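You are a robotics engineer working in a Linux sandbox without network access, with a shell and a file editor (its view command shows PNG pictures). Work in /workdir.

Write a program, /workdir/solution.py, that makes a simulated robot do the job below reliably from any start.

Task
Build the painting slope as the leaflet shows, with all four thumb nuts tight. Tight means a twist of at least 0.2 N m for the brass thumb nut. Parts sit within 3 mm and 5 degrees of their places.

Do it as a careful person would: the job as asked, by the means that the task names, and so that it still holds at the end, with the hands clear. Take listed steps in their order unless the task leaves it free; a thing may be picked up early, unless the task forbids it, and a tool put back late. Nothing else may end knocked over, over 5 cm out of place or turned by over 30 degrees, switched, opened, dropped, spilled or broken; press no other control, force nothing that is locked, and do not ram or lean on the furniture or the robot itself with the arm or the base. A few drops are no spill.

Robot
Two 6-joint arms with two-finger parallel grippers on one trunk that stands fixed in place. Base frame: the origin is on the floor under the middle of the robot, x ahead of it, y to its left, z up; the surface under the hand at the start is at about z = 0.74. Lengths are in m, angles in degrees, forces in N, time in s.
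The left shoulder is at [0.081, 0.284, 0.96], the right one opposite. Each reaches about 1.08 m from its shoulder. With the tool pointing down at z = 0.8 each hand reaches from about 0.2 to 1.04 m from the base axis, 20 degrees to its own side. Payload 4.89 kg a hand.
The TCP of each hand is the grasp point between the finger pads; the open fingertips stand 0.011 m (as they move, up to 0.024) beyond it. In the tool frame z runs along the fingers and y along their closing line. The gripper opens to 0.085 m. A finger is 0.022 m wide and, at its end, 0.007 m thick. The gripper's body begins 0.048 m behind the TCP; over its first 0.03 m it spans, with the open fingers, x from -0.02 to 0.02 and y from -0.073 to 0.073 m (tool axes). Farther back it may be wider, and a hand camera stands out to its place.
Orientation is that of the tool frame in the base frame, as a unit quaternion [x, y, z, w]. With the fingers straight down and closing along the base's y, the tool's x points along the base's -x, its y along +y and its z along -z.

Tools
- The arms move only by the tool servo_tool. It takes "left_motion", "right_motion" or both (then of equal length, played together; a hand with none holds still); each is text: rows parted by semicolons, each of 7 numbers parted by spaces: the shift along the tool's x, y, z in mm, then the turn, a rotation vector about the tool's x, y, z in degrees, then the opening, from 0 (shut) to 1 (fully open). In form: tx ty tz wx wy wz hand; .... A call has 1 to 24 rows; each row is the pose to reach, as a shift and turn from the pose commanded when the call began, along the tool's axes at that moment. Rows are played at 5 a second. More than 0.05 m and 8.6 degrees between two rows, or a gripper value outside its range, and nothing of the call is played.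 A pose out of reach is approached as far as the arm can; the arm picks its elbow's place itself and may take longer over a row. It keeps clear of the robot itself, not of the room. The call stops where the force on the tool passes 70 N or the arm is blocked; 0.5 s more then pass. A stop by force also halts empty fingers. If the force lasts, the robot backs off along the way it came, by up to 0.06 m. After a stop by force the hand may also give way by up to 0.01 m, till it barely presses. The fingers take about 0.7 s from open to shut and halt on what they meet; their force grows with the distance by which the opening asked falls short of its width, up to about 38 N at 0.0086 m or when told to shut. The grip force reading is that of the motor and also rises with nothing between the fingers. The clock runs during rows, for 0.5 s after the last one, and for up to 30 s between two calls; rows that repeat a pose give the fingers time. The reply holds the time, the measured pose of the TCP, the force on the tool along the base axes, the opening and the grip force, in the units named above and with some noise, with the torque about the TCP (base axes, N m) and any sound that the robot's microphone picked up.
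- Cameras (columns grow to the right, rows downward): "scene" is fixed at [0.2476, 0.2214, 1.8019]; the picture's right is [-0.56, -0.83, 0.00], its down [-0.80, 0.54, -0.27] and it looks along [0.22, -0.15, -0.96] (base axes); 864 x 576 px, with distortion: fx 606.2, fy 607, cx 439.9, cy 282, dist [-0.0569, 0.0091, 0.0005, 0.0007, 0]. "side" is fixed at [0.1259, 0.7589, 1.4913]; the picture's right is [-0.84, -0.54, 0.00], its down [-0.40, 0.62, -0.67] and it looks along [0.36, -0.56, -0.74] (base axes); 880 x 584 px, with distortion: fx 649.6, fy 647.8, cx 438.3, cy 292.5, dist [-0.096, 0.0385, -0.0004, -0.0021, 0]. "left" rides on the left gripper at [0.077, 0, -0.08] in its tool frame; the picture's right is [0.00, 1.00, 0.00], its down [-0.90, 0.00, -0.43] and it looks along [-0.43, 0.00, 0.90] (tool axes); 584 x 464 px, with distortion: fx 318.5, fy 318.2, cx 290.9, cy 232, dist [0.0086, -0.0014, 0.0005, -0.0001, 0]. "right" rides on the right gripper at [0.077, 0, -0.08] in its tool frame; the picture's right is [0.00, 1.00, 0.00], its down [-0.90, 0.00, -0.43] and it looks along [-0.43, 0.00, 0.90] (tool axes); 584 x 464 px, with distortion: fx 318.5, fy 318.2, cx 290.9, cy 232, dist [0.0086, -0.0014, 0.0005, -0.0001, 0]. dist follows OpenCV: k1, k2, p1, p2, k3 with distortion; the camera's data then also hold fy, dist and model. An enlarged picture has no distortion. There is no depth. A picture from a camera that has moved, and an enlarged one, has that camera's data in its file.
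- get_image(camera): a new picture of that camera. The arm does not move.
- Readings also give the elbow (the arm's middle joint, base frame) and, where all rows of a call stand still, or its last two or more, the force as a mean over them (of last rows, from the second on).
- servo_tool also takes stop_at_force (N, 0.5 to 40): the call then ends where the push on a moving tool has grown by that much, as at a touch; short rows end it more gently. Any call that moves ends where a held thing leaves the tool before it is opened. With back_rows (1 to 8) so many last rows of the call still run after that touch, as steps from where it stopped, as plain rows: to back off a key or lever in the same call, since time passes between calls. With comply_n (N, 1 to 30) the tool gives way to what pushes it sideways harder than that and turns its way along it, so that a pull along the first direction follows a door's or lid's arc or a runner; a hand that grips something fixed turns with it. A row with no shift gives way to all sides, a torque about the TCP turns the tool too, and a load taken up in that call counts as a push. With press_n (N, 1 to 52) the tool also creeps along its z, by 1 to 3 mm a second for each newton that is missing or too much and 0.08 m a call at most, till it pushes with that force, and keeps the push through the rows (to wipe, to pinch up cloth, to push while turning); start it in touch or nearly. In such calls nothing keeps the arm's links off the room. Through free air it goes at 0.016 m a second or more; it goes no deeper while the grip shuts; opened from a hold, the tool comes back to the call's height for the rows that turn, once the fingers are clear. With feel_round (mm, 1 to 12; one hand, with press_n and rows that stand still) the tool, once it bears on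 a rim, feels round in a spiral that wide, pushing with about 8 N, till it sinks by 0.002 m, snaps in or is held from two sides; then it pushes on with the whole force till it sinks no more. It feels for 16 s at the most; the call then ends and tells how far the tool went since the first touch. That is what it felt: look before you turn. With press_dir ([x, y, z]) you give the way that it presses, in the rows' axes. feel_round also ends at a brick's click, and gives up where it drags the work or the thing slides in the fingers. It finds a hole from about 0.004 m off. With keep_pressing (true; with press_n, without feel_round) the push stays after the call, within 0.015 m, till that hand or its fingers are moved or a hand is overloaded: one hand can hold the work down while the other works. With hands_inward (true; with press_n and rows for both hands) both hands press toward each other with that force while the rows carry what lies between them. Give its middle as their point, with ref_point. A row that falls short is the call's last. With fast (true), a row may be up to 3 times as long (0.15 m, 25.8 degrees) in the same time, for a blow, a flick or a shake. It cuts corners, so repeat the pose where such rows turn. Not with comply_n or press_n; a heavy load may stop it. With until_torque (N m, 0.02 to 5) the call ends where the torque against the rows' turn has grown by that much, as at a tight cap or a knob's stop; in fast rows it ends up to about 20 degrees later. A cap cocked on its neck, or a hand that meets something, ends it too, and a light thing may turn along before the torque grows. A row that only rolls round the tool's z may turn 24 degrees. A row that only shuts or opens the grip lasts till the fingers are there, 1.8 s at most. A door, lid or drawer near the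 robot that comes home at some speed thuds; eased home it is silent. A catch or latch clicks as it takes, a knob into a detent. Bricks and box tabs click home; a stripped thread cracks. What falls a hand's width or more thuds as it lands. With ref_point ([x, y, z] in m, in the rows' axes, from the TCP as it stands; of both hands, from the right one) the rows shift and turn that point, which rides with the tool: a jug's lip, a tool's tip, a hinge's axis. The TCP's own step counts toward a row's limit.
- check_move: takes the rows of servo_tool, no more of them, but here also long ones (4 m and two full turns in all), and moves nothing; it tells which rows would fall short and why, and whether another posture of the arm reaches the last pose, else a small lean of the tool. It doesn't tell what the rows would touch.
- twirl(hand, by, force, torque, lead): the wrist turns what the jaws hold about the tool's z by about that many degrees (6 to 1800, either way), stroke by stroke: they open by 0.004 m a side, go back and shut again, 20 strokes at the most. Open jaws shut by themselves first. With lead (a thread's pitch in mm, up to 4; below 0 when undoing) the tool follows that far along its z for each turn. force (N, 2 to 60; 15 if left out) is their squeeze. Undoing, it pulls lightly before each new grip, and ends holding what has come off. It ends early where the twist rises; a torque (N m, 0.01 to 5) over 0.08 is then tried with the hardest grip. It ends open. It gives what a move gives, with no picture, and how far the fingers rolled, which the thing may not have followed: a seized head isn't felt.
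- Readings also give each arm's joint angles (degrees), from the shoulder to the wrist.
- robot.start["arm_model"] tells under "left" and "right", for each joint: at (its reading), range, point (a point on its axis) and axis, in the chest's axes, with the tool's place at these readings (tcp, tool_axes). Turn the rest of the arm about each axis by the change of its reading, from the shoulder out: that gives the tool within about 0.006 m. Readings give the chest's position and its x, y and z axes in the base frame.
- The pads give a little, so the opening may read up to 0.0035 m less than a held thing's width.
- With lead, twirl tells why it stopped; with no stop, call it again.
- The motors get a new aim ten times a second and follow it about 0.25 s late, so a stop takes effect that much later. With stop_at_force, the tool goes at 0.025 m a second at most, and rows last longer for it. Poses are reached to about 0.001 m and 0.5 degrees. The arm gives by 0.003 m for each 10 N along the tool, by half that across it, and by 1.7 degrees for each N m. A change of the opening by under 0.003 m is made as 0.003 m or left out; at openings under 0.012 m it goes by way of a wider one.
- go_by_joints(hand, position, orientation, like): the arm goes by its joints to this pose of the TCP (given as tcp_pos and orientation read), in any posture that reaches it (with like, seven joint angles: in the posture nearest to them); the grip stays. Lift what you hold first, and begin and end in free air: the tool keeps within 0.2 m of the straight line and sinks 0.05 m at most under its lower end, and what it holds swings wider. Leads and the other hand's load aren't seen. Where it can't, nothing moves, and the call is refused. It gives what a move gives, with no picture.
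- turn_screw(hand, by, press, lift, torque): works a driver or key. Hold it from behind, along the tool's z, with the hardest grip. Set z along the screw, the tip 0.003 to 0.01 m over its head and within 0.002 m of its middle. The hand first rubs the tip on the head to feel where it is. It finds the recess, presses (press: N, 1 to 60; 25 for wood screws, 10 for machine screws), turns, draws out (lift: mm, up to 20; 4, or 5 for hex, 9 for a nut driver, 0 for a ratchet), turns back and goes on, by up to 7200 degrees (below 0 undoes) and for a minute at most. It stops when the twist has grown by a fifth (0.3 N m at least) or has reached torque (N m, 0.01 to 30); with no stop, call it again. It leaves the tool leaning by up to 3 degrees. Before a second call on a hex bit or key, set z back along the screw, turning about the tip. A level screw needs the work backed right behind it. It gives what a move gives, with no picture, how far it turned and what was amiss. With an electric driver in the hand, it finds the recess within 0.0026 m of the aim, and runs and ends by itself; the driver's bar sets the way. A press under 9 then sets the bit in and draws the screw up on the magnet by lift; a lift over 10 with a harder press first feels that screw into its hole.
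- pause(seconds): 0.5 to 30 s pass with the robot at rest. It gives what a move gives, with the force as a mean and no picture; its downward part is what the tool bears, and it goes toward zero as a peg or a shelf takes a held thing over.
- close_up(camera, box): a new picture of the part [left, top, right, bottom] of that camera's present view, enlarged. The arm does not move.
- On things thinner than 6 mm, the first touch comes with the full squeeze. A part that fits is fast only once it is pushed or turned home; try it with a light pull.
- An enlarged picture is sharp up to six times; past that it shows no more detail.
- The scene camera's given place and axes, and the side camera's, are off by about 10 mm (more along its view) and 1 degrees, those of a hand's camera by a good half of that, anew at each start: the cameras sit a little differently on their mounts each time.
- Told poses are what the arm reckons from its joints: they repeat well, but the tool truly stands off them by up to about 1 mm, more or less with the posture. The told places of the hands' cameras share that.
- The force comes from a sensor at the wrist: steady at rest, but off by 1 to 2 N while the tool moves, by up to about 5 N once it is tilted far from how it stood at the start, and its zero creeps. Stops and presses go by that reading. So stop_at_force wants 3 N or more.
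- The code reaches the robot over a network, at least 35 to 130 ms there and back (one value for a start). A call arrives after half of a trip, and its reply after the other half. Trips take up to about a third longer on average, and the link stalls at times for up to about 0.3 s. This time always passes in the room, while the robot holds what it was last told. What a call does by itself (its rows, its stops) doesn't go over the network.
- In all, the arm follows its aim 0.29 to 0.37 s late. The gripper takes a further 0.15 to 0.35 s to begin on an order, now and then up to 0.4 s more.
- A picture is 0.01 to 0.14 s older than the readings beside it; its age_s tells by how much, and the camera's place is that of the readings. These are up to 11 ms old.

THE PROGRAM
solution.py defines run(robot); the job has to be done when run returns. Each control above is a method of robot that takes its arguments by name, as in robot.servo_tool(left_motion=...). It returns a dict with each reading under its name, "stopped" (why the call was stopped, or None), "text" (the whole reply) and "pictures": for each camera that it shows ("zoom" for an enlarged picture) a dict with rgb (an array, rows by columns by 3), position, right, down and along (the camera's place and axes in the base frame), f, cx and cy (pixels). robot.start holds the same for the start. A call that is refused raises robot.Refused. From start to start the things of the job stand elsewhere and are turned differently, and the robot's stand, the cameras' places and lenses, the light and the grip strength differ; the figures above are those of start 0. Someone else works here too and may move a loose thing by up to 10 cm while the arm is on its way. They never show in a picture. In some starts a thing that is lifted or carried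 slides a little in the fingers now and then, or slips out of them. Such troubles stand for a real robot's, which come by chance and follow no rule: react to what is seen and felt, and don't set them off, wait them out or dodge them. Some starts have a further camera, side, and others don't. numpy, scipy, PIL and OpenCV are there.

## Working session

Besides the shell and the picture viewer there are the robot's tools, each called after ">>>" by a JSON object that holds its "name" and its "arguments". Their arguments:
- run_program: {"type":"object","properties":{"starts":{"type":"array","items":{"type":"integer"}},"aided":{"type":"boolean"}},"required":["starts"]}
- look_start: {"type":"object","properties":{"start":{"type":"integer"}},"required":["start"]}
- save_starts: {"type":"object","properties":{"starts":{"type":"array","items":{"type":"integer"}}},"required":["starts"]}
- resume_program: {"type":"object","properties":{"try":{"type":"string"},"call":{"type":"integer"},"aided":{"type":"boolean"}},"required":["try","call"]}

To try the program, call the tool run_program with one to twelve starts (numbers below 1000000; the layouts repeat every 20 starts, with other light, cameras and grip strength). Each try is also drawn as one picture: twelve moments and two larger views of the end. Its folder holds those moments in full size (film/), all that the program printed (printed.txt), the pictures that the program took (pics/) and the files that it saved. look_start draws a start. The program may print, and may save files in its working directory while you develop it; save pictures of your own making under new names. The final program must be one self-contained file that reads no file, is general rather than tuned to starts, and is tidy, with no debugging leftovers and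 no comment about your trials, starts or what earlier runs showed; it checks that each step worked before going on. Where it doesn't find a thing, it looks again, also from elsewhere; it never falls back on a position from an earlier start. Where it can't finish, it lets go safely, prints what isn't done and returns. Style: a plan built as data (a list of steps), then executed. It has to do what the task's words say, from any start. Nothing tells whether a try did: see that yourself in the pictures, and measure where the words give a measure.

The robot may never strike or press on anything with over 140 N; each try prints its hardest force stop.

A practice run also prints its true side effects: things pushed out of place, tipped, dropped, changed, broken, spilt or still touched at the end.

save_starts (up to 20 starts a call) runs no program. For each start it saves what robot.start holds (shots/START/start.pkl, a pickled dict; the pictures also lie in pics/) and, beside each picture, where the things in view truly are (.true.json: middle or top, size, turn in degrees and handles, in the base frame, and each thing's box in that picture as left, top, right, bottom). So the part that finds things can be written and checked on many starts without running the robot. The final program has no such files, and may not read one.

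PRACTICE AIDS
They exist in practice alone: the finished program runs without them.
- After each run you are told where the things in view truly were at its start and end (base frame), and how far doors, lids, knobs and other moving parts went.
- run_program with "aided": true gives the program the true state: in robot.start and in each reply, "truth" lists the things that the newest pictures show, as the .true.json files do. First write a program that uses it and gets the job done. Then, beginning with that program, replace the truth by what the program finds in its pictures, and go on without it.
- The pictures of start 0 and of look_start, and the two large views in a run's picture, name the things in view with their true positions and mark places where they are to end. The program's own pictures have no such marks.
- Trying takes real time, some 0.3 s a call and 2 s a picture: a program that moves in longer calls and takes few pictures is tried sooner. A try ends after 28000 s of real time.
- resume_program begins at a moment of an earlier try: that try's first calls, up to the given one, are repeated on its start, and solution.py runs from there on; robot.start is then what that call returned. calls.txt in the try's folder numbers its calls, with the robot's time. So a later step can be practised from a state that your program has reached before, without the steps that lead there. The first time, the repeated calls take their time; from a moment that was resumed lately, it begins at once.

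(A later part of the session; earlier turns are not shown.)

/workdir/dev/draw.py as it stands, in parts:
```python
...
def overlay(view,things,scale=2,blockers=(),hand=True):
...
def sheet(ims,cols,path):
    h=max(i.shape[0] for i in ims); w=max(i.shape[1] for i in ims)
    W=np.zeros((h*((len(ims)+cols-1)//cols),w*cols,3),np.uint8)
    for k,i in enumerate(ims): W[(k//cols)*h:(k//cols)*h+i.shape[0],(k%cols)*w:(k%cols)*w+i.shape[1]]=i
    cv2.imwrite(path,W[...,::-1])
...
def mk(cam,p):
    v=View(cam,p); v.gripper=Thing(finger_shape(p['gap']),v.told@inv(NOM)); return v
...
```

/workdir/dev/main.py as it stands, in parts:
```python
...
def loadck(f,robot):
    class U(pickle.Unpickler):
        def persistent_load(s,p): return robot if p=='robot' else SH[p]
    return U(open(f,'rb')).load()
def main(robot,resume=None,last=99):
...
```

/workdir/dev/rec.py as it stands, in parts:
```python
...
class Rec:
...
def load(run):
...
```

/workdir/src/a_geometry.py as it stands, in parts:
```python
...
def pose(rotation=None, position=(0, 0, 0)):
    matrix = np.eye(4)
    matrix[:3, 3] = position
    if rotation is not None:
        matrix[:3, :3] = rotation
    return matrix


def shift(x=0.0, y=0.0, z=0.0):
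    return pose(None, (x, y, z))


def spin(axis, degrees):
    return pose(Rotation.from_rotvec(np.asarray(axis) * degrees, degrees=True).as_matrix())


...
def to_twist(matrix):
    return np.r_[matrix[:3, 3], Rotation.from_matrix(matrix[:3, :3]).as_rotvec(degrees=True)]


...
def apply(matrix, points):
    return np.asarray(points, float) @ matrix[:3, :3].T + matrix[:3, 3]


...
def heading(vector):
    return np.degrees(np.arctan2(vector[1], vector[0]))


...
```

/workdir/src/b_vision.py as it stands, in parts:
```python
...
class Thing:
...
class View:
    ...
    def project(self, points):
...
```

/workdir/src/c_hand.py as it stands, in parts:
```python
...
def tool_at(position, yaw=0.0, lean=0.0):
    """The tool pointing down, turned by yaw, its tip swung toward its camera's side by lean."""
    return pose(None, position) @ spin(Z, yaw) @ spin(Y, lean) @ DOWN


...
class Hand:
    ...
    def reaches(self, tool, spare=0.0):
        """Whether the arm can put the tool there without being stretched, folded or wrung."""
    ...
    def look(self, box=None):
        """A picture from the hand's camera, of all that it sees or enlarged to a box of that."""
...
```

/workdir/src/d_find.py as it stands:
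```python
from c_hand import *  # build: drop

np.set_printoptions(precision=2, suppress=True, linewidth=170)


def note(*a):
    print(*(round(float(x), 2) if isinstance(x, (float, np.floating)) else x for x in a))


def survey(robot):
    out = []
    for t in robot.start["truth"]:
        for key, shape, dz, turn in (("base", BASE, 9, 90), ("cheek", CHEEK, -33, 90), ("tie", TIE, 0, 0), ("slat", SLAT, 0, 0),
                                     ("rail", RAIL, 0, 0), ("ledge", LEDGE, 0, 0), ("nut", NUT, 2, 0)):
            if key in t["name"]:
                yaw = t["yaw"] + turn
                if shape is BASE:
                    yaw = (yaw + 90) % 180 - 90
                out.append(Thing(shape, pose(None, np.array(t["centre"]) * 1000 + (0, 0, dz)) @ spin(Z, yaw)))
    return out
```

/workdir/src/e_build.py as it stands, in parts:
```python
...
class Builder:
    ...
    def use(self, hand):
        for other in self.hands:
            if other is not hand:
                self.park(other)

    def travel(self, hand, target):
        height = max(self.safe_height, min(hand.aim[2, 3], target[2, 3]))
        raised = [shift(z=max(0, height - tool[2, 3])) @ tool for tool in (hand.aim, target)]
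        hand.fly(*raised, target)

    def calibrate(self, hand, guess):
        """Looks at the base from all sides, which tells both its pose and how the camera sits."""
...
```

```bash
cd /workdir/runs; for s in 14 8; do echo S$s; grep -E '^(==|seen|again|gap|down|placed)' 009_start$s/printed.txt | sed 's/stopped in row.*got//' | cut -c1-100 | sed -n '13,66p' | awk '{printf "%s%s", (/^==/?"\n":" | "), $0}' | sed 's/  */ /g' | cut -c1-330; done; grep twirl 009_start14/calls.log | cut -c1-600; grep 'passed\|70 N' 009_start8/calls.log | cut -c1-300
```

```text
S14

== 2 tie bar call 78 | seen 0.95 1.0 [ 0.65 0.49 0.45 -0.13 0.17 0.4 ] | again 0.95 1.0 [-0.06 0.03 -0. -0.12 -0.04 -0. ] | gap 9.9 | down False [ 0.14 -0.23 -0.01 -0.01 -0.06 0.14] [ 0.62 -0.08 2.49] | placed 0.96 1.0 [-0.22 -0.26 1.31 0.1 0.87 0.01] [0.24 0.37 1.78 1.78 0.98 0.08]
== 3 slat 1 call 98 | seen 0.89 1.0 [-0.39 0.25 1.35 -0.38 0.14 0.48] | again 0.91 1.0 [-0.02 0.03 0.02 0.04 -0.06 0.01] | gap 20.1 | down False [ 0.09 -0.43 -0.56 0.09 -0.37 -0.05] [1.14 1.07 1.94] | placed 0.93 0.92 [-0.36 -0.24 -0.44 0.01 0.08 -0.04] [0.19 0.16 0.78 1.8 0.52 0.07]
== 4 slat 2 call 120 | seen 0.82 1.0 [-0.97 0.06 1.76 -1.31 0.23 0.45] | again 0.85 1.0 [ 0.01 0.14 -0.04 -0.05 0.01 0. ] | gap 20.1 | down False [-0.37 0.1 4.27 -0.34 -0.19 0.25] [ 0.82 0.49 -0.1 ] | placed 1.0 1.0 [-0.52 -0.37 -0.24 -0.06 -0.03 -0.04] [0.18 0.15 0.74 1.82 0.49 0.06]
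== 5 slat 3 call 140 | seen 0.82 1.0 [-0.21 -0.58 1.49 -9.83 0.11 0.54] | again 0.62 0.67 [-0.02 0.29 0.29 2.94 0.17 -0. ] | gap 0.0 | down False [ 0.09 -0.05 4.77 0.12 -0.13 0.25] [ 1.23 1.67 -0.35] | placed 0.44 0.27 [-0.83 -2.15 -0.92 0.58 0.92 0.13] [0.27 0.21 1.54 1.97 0.98 0.13]
== 6 slat 4 call 164 | seen 0.81 1.0 [ 0.05 0.34 1.53 -0.76 0.23 0.45] | again 0.86 1.0 [ 0.01 0.07 0.03 -0.12 -0.08 0.02] | gap 20.1 | down False [-0.17 0.28 4.36 -0.03 -0.01 0.22] [ 0.98 0.86 -0.32] | placed 0.97 1.0 [ 0.05 -0.3 0.09 0.07 -0.13 0.02] [0.19 0.15 0.84 1.81 0.54 0.07]
== 7 slat 5 call 188 | seen 0.85 1.0 [-0.29 0.3 0.9 -1.14 0.06 0.46] | again 0.87 0.94 [-0.06 -0. 0.05 0.02 -0.06 0.01] | gap 20.1 | down False [-0.41 -0.32 4.48 -0.05 -0. -0.08] [1.9 1.68 0.65] | placed 1.0 1.0 [ 0.2 -0.23 -0.06 -0.25 -0.37 -0.04] [0.17 0.15 0.75 1.84 0.49 0.07]
== 8 thin rail call 208 | seen 0.96 0.89 [-1.08 -0.61 0.67 -0.44 0.24 0.45] | again 0.94 0.88 [-0.6 0.02 0.37 -0.11 -0.18 -0.02] | gap 24.1 | down False [-0.4 0.32 0.21 0.31 0.64 0.57] [0.1 0.95 3.95] | placed 0.93 0.9 [ 0.76 0.9 -1.09 -0.12 0.27 -0.01] [0.14 0.19 0.77 1.74 0.43 0.08]
== 9 thick ledge call 232 | seen 0.98 1.0 [-1.28 -0.65 1.63 -0.23 0.35 0.45] | again 0.95 0.94 [ 0.04 0.02 0.04 -0.07 -0.19 0.01] | gap 24.1 | down False [ 0.76 0.46 -0.17 -0.07 -0.69 0.12] [-0.95 2.59 3.07] | placed 0.8 0.67 [ 0.62 -0.01 -0.07 0.11 -0.6 0.2 ] [0.18 0.36 0.73 1.75 0.52 0.08]
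== 10 thumb nut 1 call 252 | seen 0.91 1.0 [ 1.23 0.39 -0.11 -1.28 0.94 -0. ] | again 0.87 0.88 [ 0.11 0.05 0.07 0.12 0.1 -0. ] | gap 26.1 | down [-0.33 -0.13 7.97 0.14 -0.05 0.06] [2.1 0.7 0.7] | placed 0.78 0.88 [-0.24 -0.16 2.69 -0.35 -0.05 0. ] [0.52 0.19 1.41 1.54 1.46 1. ]
S8

== 2 tie bar call 78 | seen 0.94 1.0 [ 0.02 0.29 0.29 0.15 0.06 -0.03] | again 0.95 1.0 [ 0.01 0.04 -0.03 -0.17 -0.02 0. ] | gap 10.0 | down False [ 0.44 -0.44 -0.08 0.24 -0.22 0.2 ] [-0.44 -0.76 3.55] | placed 0.98 1.0 [ 0.27 -0.61 1.42 -0.8 -0.39 0.01] [0.25 0.09 1.72 0.43 1. 0.07]
== 3 slat 1 call 98 | seen 0.82 0.93 [ 0.64 -1.33 1.33 -10.83 -0.39 -0.01] | again 0.85 0.92 [ 0.02 0.12 -0.23 0.41 -0.13 -0.02] | gap 0.0 | down False [-0.16 0.04 -1.44 -0.02 0.19 -0.24] [-0.67 -0.19 0.77] | placed 0.29 0.62 [ 0.01 0.23 -1.85 -0.09 0.67 -0.18] [0.28 0.28 1.79 1.96 1.19 0.17]
== 4 slat 2 call 124 | seen 0.79 0.94 [ 0.38 -1.21 1.41 -10.95 -0.4 -0.01] | again 0.83 0.94 [ 0. 0.06 -0.3 0.15 -0.11 -0.01] | gap 0.0 | down False [-0.03 -0.17 4.33 -0.04 -0.31 0.23] [-0.25 0.08 0.45] | placed 0.51 0.52 [-0.02 1.27 -0.71 -0.38 1.24 -0.41] [0.34 0.19 1.72 1.94 0.99 0.12]
== 5 slat 3 call 144 | seen 0.79 0.97 [ 0.56 0.69 1.53 9.82 -0.3 -0.04] | again 0.82 1.0 [-0.02 -0.63 0.28 -4.45 0.19 -0.01] | gap 0.0 | down False [-0.26 0.18 4.7 -0.06 0.12 0.09] [-0.56 -0.26 0.43] | placed 0.5 0.2 [ 0.75 -1.65 -2.33 0.41 -0.4 -0.09] [0.41 0.19 1.32 1.96 1.06 0.12]
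== 6 slat 4 call 168 | seen 0.8 0.94 [ 0.69 0.69 1.38 9.9 -0.42 -0.06] | again 0.85 0.94 [-0.06 -0.4 0.06 -1.3 0.07 -0.05] | gap 20.5 | down False [ 0.2 0.52 6.64 -0.04 0.04 -0.12] [-2.13 0.12 5.63] | placed 0.42 0.76 [-0.19 0.27 -1.2 0. 0.67 -0.08] [0.21 0.25 1.15 1.95 0.75 0.15]
== 7 slat 5 call 192 | seen 0.8 0.94 [ 0.68 -1.56 1.74 -11.36 -0.27 -0.03] | again 0.83 0.92 [ 0. 0.22 -0.15 0.6 -0.05 0.01] | gap 4.5 | down False [-0.25 -0.1 4.4 -0.18 0.03 0.1 ] [-0.23 0.29 1.45] | placed 0.3 0.74 [-0.17 0.6 0.25 -0.16 1.51 -0.26] [0.21 0.25 1.34 1.96 0.91 0.14]
== 8 thin rail call 216 | seen 0.97 1.0 [ 0.35 0.06 0.67 1.02 0.27 -0.03] | again 0.95 0.94 [-0.02 0.02 -0. -0.34 -0.02 0. ] | gap 24.0 | down True [ 0.63 -0.08 18.52 -0.03 0.1 0.24] [0. 0. 1.6] | placed 0.6 0.33 [ 0.04 -0.25 1.47 0.58 0.12 0.43] [0.38 0.22 1.68 1.82 1. 0.11]
== 9 thick ledge call 241 | seen 0.97 1.0 [ 0.42 0.51 2.1 -0.2 0.46 -0.09] | again 0.95 0.93 [ 0.02 0. -0.15 -0.24 0.01 -0.02] | gap 24.0 | down False [-0.06 0.5 -0.8 -0.22 0.19 -0.01] [0.04 0.04 1.18] | placed 0.89 0.78 [-0.84 -0.17 -1.23 0.51 -0.81 -0.42] [0.26 0.33 0.72 1.63 0.55 0.08]
== 10 thumb nut 1 call 267 | seen 0.9 1.0 [ 0.12 0.05 0.86 -4.23 0.74 -0.15] | again 0.88 0.9 [-0.07 0.01 0.27 1.55 0.15 0. ] | gap 26.0 | down [-0.19 -0.4 6.51 -0.06 -0.12 0. ] [-0.34 -0.34 2.22] | placed 0.75 0.81 [-0.1 -0.18 -0.51 -0.81 -0.25 -0. ] [0.26 0.48 1.34 1.56 1.57 1. ]
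269 402s(71.4) twirl ['right'] {'hand': 'right', 'by': 1800, 'force': 15, 'torque': 0.35, 'lead': 1} p[577.8, 9.1, 841.4] F[0.2, 0.0, -0.1] T[0.01, 0.0, -0.02] g38.9 fingers rolled: 1020.0 | strokes: 7
270 476s(73.9) twirl ['right'] {'hand': 'right', 'by': 1800, 'force': 15, 'torque': 0.35, 'lead': 1} p[578.2, 9.3, 838.6] F[0.6, 0.4, 0.0] T[-0.04, 0.08, -0.03] g38.9 fingers rolled: 900.0 | strokes: 6
271 517s(41.5) twirl ['right'] {'hand': 'right', 'by': 1800, 'force': 15, 'torque': 0.35, 'lead': 1} p[579.1, 9.5, 838.5] F[0.2, -0.1, 0.4] T[0.03, 0.02, -0.01] g39.6 STOP the twist at the wrist rose to the torque asked for fingers rolled: 278.0 | strokes: 4
200 256s(1.0) servo_tool ['left'] {} p[580.6, 272.2, 782.2] F[-0.6, -1.0, 7.6] T[-0.04, 0.01, 0.04] g4.5 STOP stopped in row 1 (left hand): the force on the tool passed its limit at 70 N (the readings are from after the stop); the commanded pose is now the measured one stops so far: 1, the hardest a
201 257s(0.9) servo_tool ['left'] {} p[579.7, 277.1, 804.2] F[-0.3, 0.0, 0.3] T[-0.03, -0.05, 0.01] g0.0 stops so far: 1, the hardest at 70 N
203 259s(2.2) servo_tool ['left'] {} p[547.9, 118.4, 849.3] F[-0.2, 0.0, 1.1] T[-0.05, 0.01, 0.01] g0.0 stops so far: 1, the hardest at 70 N
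205 261s(0.6) servo_tool ['left'] {} p[551.2, 117.0, 830.4] F[-0.6, 0.3, 0.8] T[-0.08, -0.06, 0.0] g0.0 stops so far: 1, the hardest at 70 N
207 262s(0.7) servo_tool ['left'] {} p[552.2, 116.1, 831.7] F[-0.1, 0.2, 0.1] T[-0.07, -0.02, 0.0] g0.0 stops so far: 1, the hardest at 70 N
209 264s(0.7) servo_tool ['left'] {} p[550.8, 116.5, 831.9] F[-0.2, 0.4, 0.4] T[-0.09, -0.02, 0.0] g0.0 stops so far: 1, the hardest at 70 N
211 265s(0.7) servo_tool ['left'] {'stop_at_force': 10} p[553.4, 115.9, 824.5] F[-0.1, 0.2, 1.4] T[-0.07, 0.04, 0.01] g0.0 stops so far: 1, the hardest at 70 N
213 267s(1.3) servo_tool ['left'] {} p[553.1, 115.8, 824.8] F[-1.1, 0.2, 1.8] T[-0.08, 0.06, 0.01] g25.5 stops so far: 1, the hardest at 70 N
214 268s(0.9) servo_tool ['left'] {} p[545.9, 116.3, 852.8] F[0.1, 0.5, 0.6] T[-0.11, 0.04, -0.03] g26.0 stops so far: 1, the hardest at 70 N
215 269s(0.8) servo_tool ['left'] {} p[528.4, 116.9, 920.8] F[-0.8, 0.0, 0.4] T[-0.04, -0.11, -0.01] g85.3 stops so far: 1, the hardest at 70 N
217 272s(1.9) servo_tool ['left'] {} p[350.0, 700.7, 1050.4] F[-0.5, -0.6, 0.3] T[0.08, -0.1, 0.0] g85.3 stops so far: 1, the hardest at 70 N
218 274s(1.7) servo_tool ['right'] {} p[465.4, -152.6, 909.2] F[0.7, 0.4, 0.2] T[-0.07, 0.11, -0.01] g85.3 stops so far: 1, the hardest at 70 N
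220 275s(0.8) servo_tool ['right'] {} p[356.1, -155.3, 909.7] F[0.2, 0.5, 0.4] T[-0.09, 0.04, -0.03] g85.3 stops so far: 1, the hardest at 70 N
222 277s(0.7) servo_tool ['right'] {} p[411.2, -133.5, 815.0] F[-0.5, -0.4, 0.2] T[0.05, -0.06, 0.0] g36.5 stops so far: 1, the hardest at 70 N
224 278s(1.0) servo_tool ['right'] {'stop_at_force': 6} p[410.5, -133.7, 780.4] F[0.4, 0.4, 1.6] T[-0.07, 0.05, 0.0] g36.5 stops so far: 1, the hardest at 70 N
225 280s(1.6) servo_tool ['right'] {} p[410.5, -133.7, 780.4] F[0.2, 0.4, 1.5] T[-0.01, 0.01, -0.01] g24.0 stops so far: 1, the hardest at 70 N
226 281s(0.9) servo_tool ['right'] {} p[411.0, -133.3, 805.0] F[0.6, 0.3, -1.0] T[-0.06, 0.08, -0.02] g24.0 stops so far: 1, the hardest at 70 N
228 284s(2.5) servo_tool ['right'] {} p[697.2, 93.9, 899.9] F[-0.3, 0.1, -0.5] T[-0.02, -0.04, 0.0] g24.0 stops so far: 1, the hardest at 70 N
230 286s(0.8) servo_tool ['right'] {} p[697.6, 95.4, 881.5] F[0.1, 0.4, 0.4] T[-0.06, 0.01, 0.01] g24.0 stops so far: 1, the hardest at 70 N
232 287s(0.9) servo_tool ['right'] {} p[698.9, 96.1, 881.4] F[-0.6, 0.0, -0.4] T[0.01, -0.08, 0.0] g24.0 stops so far: 1, the hardest at 70 N
234 289s(0.9) servo_tool ['right'] {} p[699.3, 95.4, 880.8] F[0.1, -0.1, 0.6] T[0.0, 0.03, 0.01] g24.0 stops so far: 1, the hardest at 70 N
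236 292s(1.7) servo_tool ['right'] {'stop_at_force': 10} p[699.4, 96.0, 870.8] F[0.0, 0.0, 1.6] T[-0.02, 0.05, 0.02] g24.0 STOP stopped in row 5 (right hand): the force on the tool changed by as much as was asked; the commanded pose now lies on the row's line, as far along as the tool got stops so f
238 294s(1.2) servo_tool ['right'] {} p[699.6, 95.6, 870.7] F[0.6, 0.5, 0.8] T[-0.06, 0.1, 0.0] g30.0 stops so far: 1, the hardest at 70 N
239 294s(0.5) servo_tool ['right'] {} p[699.4, 95.5, 900.3] F[0.2, 0.1, -0.2] T[-0.01, 0.04, -0.01] g30.0 stops so far: 1, the hardest at 70 N
240 295s(0.8) servo_tool ['right'] {} p[699.9, 96.3, 970.7] F[-0.5, 0.8, -1.1] T[-0.12, -0.07, 0.0] g85.3 stops so far: 1, the hardest at 70 N
242 298s(2.1) servo_tool ['right'] {} p[348.5, -699.5, 1045.5] F[0.8, 0.6, -0.3] T[-0.08, 0.12, 0.0] g85.3 stops so far: 1, the hardest at 70 N
243 298s(0.5) servo_tool ['right'] {} p[348.7, -699.5, 1045.5] F[0.6, 0.5, -0.6] T[-0.06, 0.09, 0.0] g85.3 stops so far: 1, the hardest at 70 N
244 300s(1.7) servo_tool ['left'] {} p[410.4, 135.4, 914.3] F[-0.5, 0.3, 1.2] T[-0.06, -0.09, 0.0] g85.3 stops so far: 1, the hardest at 70 N
246 302s(0.8) servo_tool ['left'] {} p[520.1, 135.6, 914.3] F[-0.3, 0.1, 0.2] T[-0.03, -0.06, 0.0] g85.3 stops so far: 1, the hardest at 70 N
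248 303s(0.8) servo_tool ['left'] {} p[465.3, 114.9, 822.0] F[0.5, -0.1, 1.2] T[0.01, 0.05, 0.01] g35.5 stops so far: 1, the hardest at 70 N
250 305s(1.2) servo_tool ['left'] {'stop_at_force': 6} p[465.5, 115.0, 786.5] F[0.0, 0.1, 1.1] T[-0.02, -0.02, 0.01] g35.5 stops so far: 1, the hardest at 70 N
251 307s(1.4) servo_tool ['left'] {} p[465.4, 115.0, 786.6] F[-0.7, 0.9, 1.9] T[-0.24, -0.01, -0.05] g24.0 stops so far: 1, the hardest at 70 N
252 308s(1.2) servo_tool ['left'] {} p[466.0, 114.2, 811.9] F[0.2, 0.1, -0.5] T[-0.02, 0.02, -0.01] g24.0 stops so far: 1, the hardest at 70 N
254 310s(1.3) servo_tool ['left'] {} p[534.3, 115.8, 879.6] F[-0.2, -0.6, 0.2] T[0.08, -0.04, 0.0] g24.0 stops so far: 1, the hardest at 70 N
256 311s(0.8) servo_tool ['left'] {} p[535.3, 115.1, 860.2] F[-0.4, -0.2, -0.1] T[0.04, -0.07, 0.0] g24.0 stops so far: 1, the hardest at 70 N
258 313s(1.0) servo_tool ['left'] {} p[534.3, 115.0, 861.1] F[-0.3, 0.1, -0.8] T[-0.01, -0.05, 0.01] g24.0 stops so far: 1, the hardest at 70 N
260 315s(0.9) servo_tool ['left'] {} p[533.8, 115.4, 861.8] F[-0.5, 0.2, -0.7] T[-0.02, -0.09, 0.0] g24.0 stops so far: 1, the hardest at 70 N
262 318s(3.0) servo_tool ['left'] {'stop_at_force': 10} p[534.2, 115.2, 821.0] F[0.1, 0.1, 1.8] T[0.02, -0.02, 0.02] g24.0 stops so far: 1, the hardest at 70 N
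264 320s(1.2) servo_tool ['left'] {} p[534.3, 115.2, 820.0] F[-0.2, 0.3, 0.3] T[-0.05, -0.04, 0.02] g30.0 stops so far: 1, the hardest at 70 N
265 321s(0.6) servo_tool ['left'] {} p[534.2, 114.7, 850.6] F[-0.5, -0.5, 1.0] T[0.06, -0.11, -0.01] g30.0 stops so far: 1, the hardest at 70 N
266 322s(0.6) servo_tool ['left'] {} p[536.1, 114.3, 920.1] F[-0.5, -0.5, -0.4] T[0.07, -0.09, -0.01] g85.3 stops so far: 1, the hardest at 70 N
268 325s(2.2) servo_tool ['left'] {} p[348.9, 700.5, 1048.6] F[0.2, 0.0, 0.1] T[-0.01, -0.01, 0.0] g85.3 stops so far: 1, the hardest at 70 N
269 327s(1.5) servo_tool ['right'] {} p[429.5, -283.9, 907.6] F[-0.1, -0.4, 0.3] T[0.06, -0.02, -0.01] g85.3 stops so far: 1, the hardest at 70 N
271 328s(0.8) servo_tool ['right'] {} p[430.0, -174.6, 909.1] F[0.0, -0.1, 0.0] T[0.02, 0.0, -0.02] g85.3 stops so far: 1, the hardest at 70 N
273 330s(0.7) servo_tool ['right'] {} p[450.6, -225.7, 814.9] F[0.5, 0.9, 0.2] T[-0.13, 0.09, -0.01] g38.0 stops so far: 1, the hardest at 70 N
275 332s(1.1) servo_tool ['right'] {'stop_at_force': 6} p[450.8, -228.5, 780.6] F[0.1, 0.8, 0.1] T[-0.12, 0.02, -0.01] g38.0 stops so far: 1, the hardest at 70 N
276 333s(1.7) servo_tool ['right'] {} p[450.8, -228.5, 780.7] F[0.3, 0.5, 0.6] T[-0.1, 0.02, 0.0] g26.0 stops so far: 1, the hardest at 70 N
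277 334s(0.9) servo_tool ['right'] {} p[450.9, -227.0, 805.5] F[0.6, 0.2, -0.6] T[-0.03, 0.09, -0.01] g26.0 stops so far: 1, the hardest at 70 N
279 337s(2.2) servo_tool ['right'] {} p[534.5, 15.7, 875.3] F[0.6, -0.2, 0.4] T[0.03, 0.11, 0.0] g26.0 stops so far: 1, the hardest at 70 N
281 339s(0.9) servo_tool ['right'] {} p[533.0, 16.0, 854.4] F[0.1, 0.4, 0.1] T[-0.07, 0.01, 0.0] g26.0 stops so far: 1, the hardest at 70 N
283 341s(1.6) servo_tool ['right'] {'stop_at_force': 4} p[533.0, 16.0, 844.5] F[0.5, -0.1, 1.4] T[0.01, 0.05, 0.0] g25.5 STOP stopped in row 5 (right hand): the force on the tool changed by as much as was asked; the commanded pose now lies on the row's line, as far along as the tool got stops so far
284 402s(61.4) twirl ['right'] {'hand': 'right', 'by': 1800, 'force': 15, 'torque': 0.35, 'lead': 1} p[533.2, 14.9, 842.3] F[0.2, 0.3, 1.2] T[-0.04, 0.02, 0.0] g39.3 stops so far: 1, the hardest at 70 N | fingers rolled: 1020.0 | strokes: 7
285 466s(64.0) twirl ['right'] {'hand': 'right', 'by': 1800, 'force': 15, 'torque': 0.35, 'lead': 1} p[533.4, 15.2, 841.9] F[0.7, 1.0, 0.2] T[-0.14, 0.1, -0.02] g38.5 stops so far: 1, the hardest at 70 N | fingers rolled: 900.0 | strokes: 6
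286 506s(39.5) twirl ['right'] {'hand': 'right', 'by': 1800, 'force': 15, 'torque': 0.35, 'lead': 1} p[533.3, 15.8, 844.7] F[-0.2, 1.0, 0.1] T[-0.16, -0.01, -0.02] g0.0 STOP the grip shut on nothing stops so far: 1, the hardest at 70 N | fingers rolled: 225.0 | strokes: 3
287 508s(1.9) servo_tool ['right'] {} p[533.3, 15.8, 844.7] F[-0.2, 0.5, -0.1] T[-0.06, -0.02, -0.03] g32.0 stops so far: 1, the hardest at 70 N
288 508s(0.7) servo_tool ['right'] {} p[533.7, 16.8, 874.5] F[1.0, 1.3, -0.9] T[-0.2, 0.13, -0.03] g32.0 stops so far: 1, the hardest at 70 N
289 509s(0.7) servo_tool ['right'] {} p[533.2, 18.2, 944.2] F[0.8, 0.3, -0.5] T[-0.05, 0.12, -0.02] g85.3 stops so far: 1, the hardest at 70 N
291 512s(2.2) servo_tool ['right'] {} p[350.8, -700.2, 1047.3] F[0.9, 1.6, -0.4] T[-0.24, 0.13, -0.03] g85.3 stops so far: 1, the hardest at 70 N
```

```bash
cd /workdir; python3 - <<'E'
import sys; sys.path[:0]=['/workdir/dev','/workdir/src']
from draw import *; import rec, main
run='runs/009_start8'; L=rec.load(run); b,_,_=main.loadck('/workdir/'+run+'/ck3.pkl',None)
cam=b.hands[1].camera
P=[p for p in L if p['name']=='slat 1'][:2]; V=[mk(cam,p) for p in P]
th=min((t for t in b.loose if t.shape is main.B.SLAT),key=lambda t:norm(t.pose[:2,3]-(V[0].gripper.pose+V[1].gripper.pose)[:2,3]/2-(20,0)))
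ims=[]
for r in (0,-10,10):
    f=fit(SLAT,th.pose@shift(z=1)@spin(X,r),V,(2,2,2,1,2,1)); print(r,f.score,f.marks,f.count,to_twist(inv(th.pose)@f.pose))
    if r<=0:
      for v in V:
        im=overlay(v,[Thing(SLAT,f.pose)],5,hand=False); c=(v.project(apply(f.pose,[(-75,0,0)]))[0]*5).astype(int)
        ims.append(im[max(0,c[1]-300):c[1]+300,c[0]-200:c[0]+200])
sheet(ims,4,'/tmp/o.png')
E
```

```text
0 0.7954545454545454 1.0 352 [ 0.63 -0.32  1.44 -0.12 -0.13 -0.04]
-10 0.8366197183098592 0.9305555555555556 355 [  0.64  -1.26   1.43 -10.05  -0.33  -0.01]
10 0.8056338028169014 0.9722222222222222 355 [ 0.61  0.59  1.42  9.6  -0.33 -0.06]
```

View /tmp/o.png

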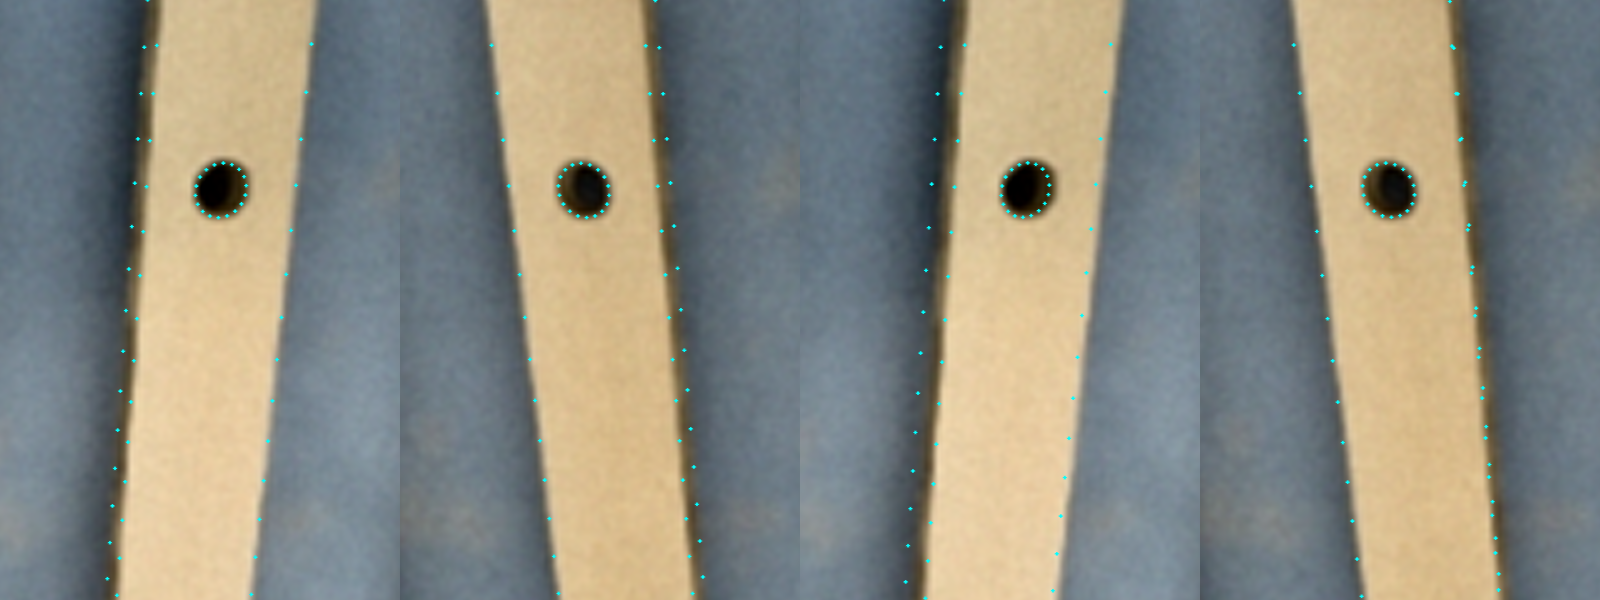

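```bash
cd /workdir; cat > solution.py <<'E'
import sys; sys.path[:0]=['/workdir/dev','/workdir/src']
from e_build import *
from rec import Rec
import pickle
def run(robot):
    sys.stdout=open('out.txt','w')
    robot=Rec(robot); b=Builder(robot); T={}
    def keep():
        for t in robot.truth:
            T[(t['name'],tuple(np.round(t['centre'],2)))]=t
    keep()
    for h in b.hands:
        b.use(h)
        for x,y in ((480,330),(690,330),(660,60),(480,60)):
            t=tool_at((x,y*h.sign+50,1100),0,15); print(h.reaches(t))
            b.travel(h,t); robot.name='survey'; h.look(); keep()
    robot.start=dict(robot.start,truth=list(T.values())); pickle.dump(list(T.values()),open('truth.pkl','wb'))
    loose=survey(robot); base=next(t for t in loose if t.shape is BASE); mounts={}
    for h in b.hands[::-1]:
        robot.name='cal'; b.calibrate(h,base.pose); mounts[h.side]=h.camera.mount
    pickle.dump(mounts,open('mounts.pkl','wb'))
    loose.sort(key=lambda t:t.pose[1,3])
    for i,t in enumerate(loose):
        if t is base: continue
        h=b.hands[int(t.pose[1,3]>80)]; b.use(h)
        level=tool_at(t.pose[:3,3]*(1,1,0)+(0,0,780),0 if t.shape is NUT else (heading(t.pose[:3,0])+90)%180-90)
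        for side in (-70,70):
            v=level@shift(30,side,-130)
            if h.reaches(v): b.travel(h,v); robot.name='%s|%d|%d'%(t.shape.name,t.pose[0,3],t.pose[1,3]); h.look()
    sys.stdout.flush()
E
```

```text
(no output)
```

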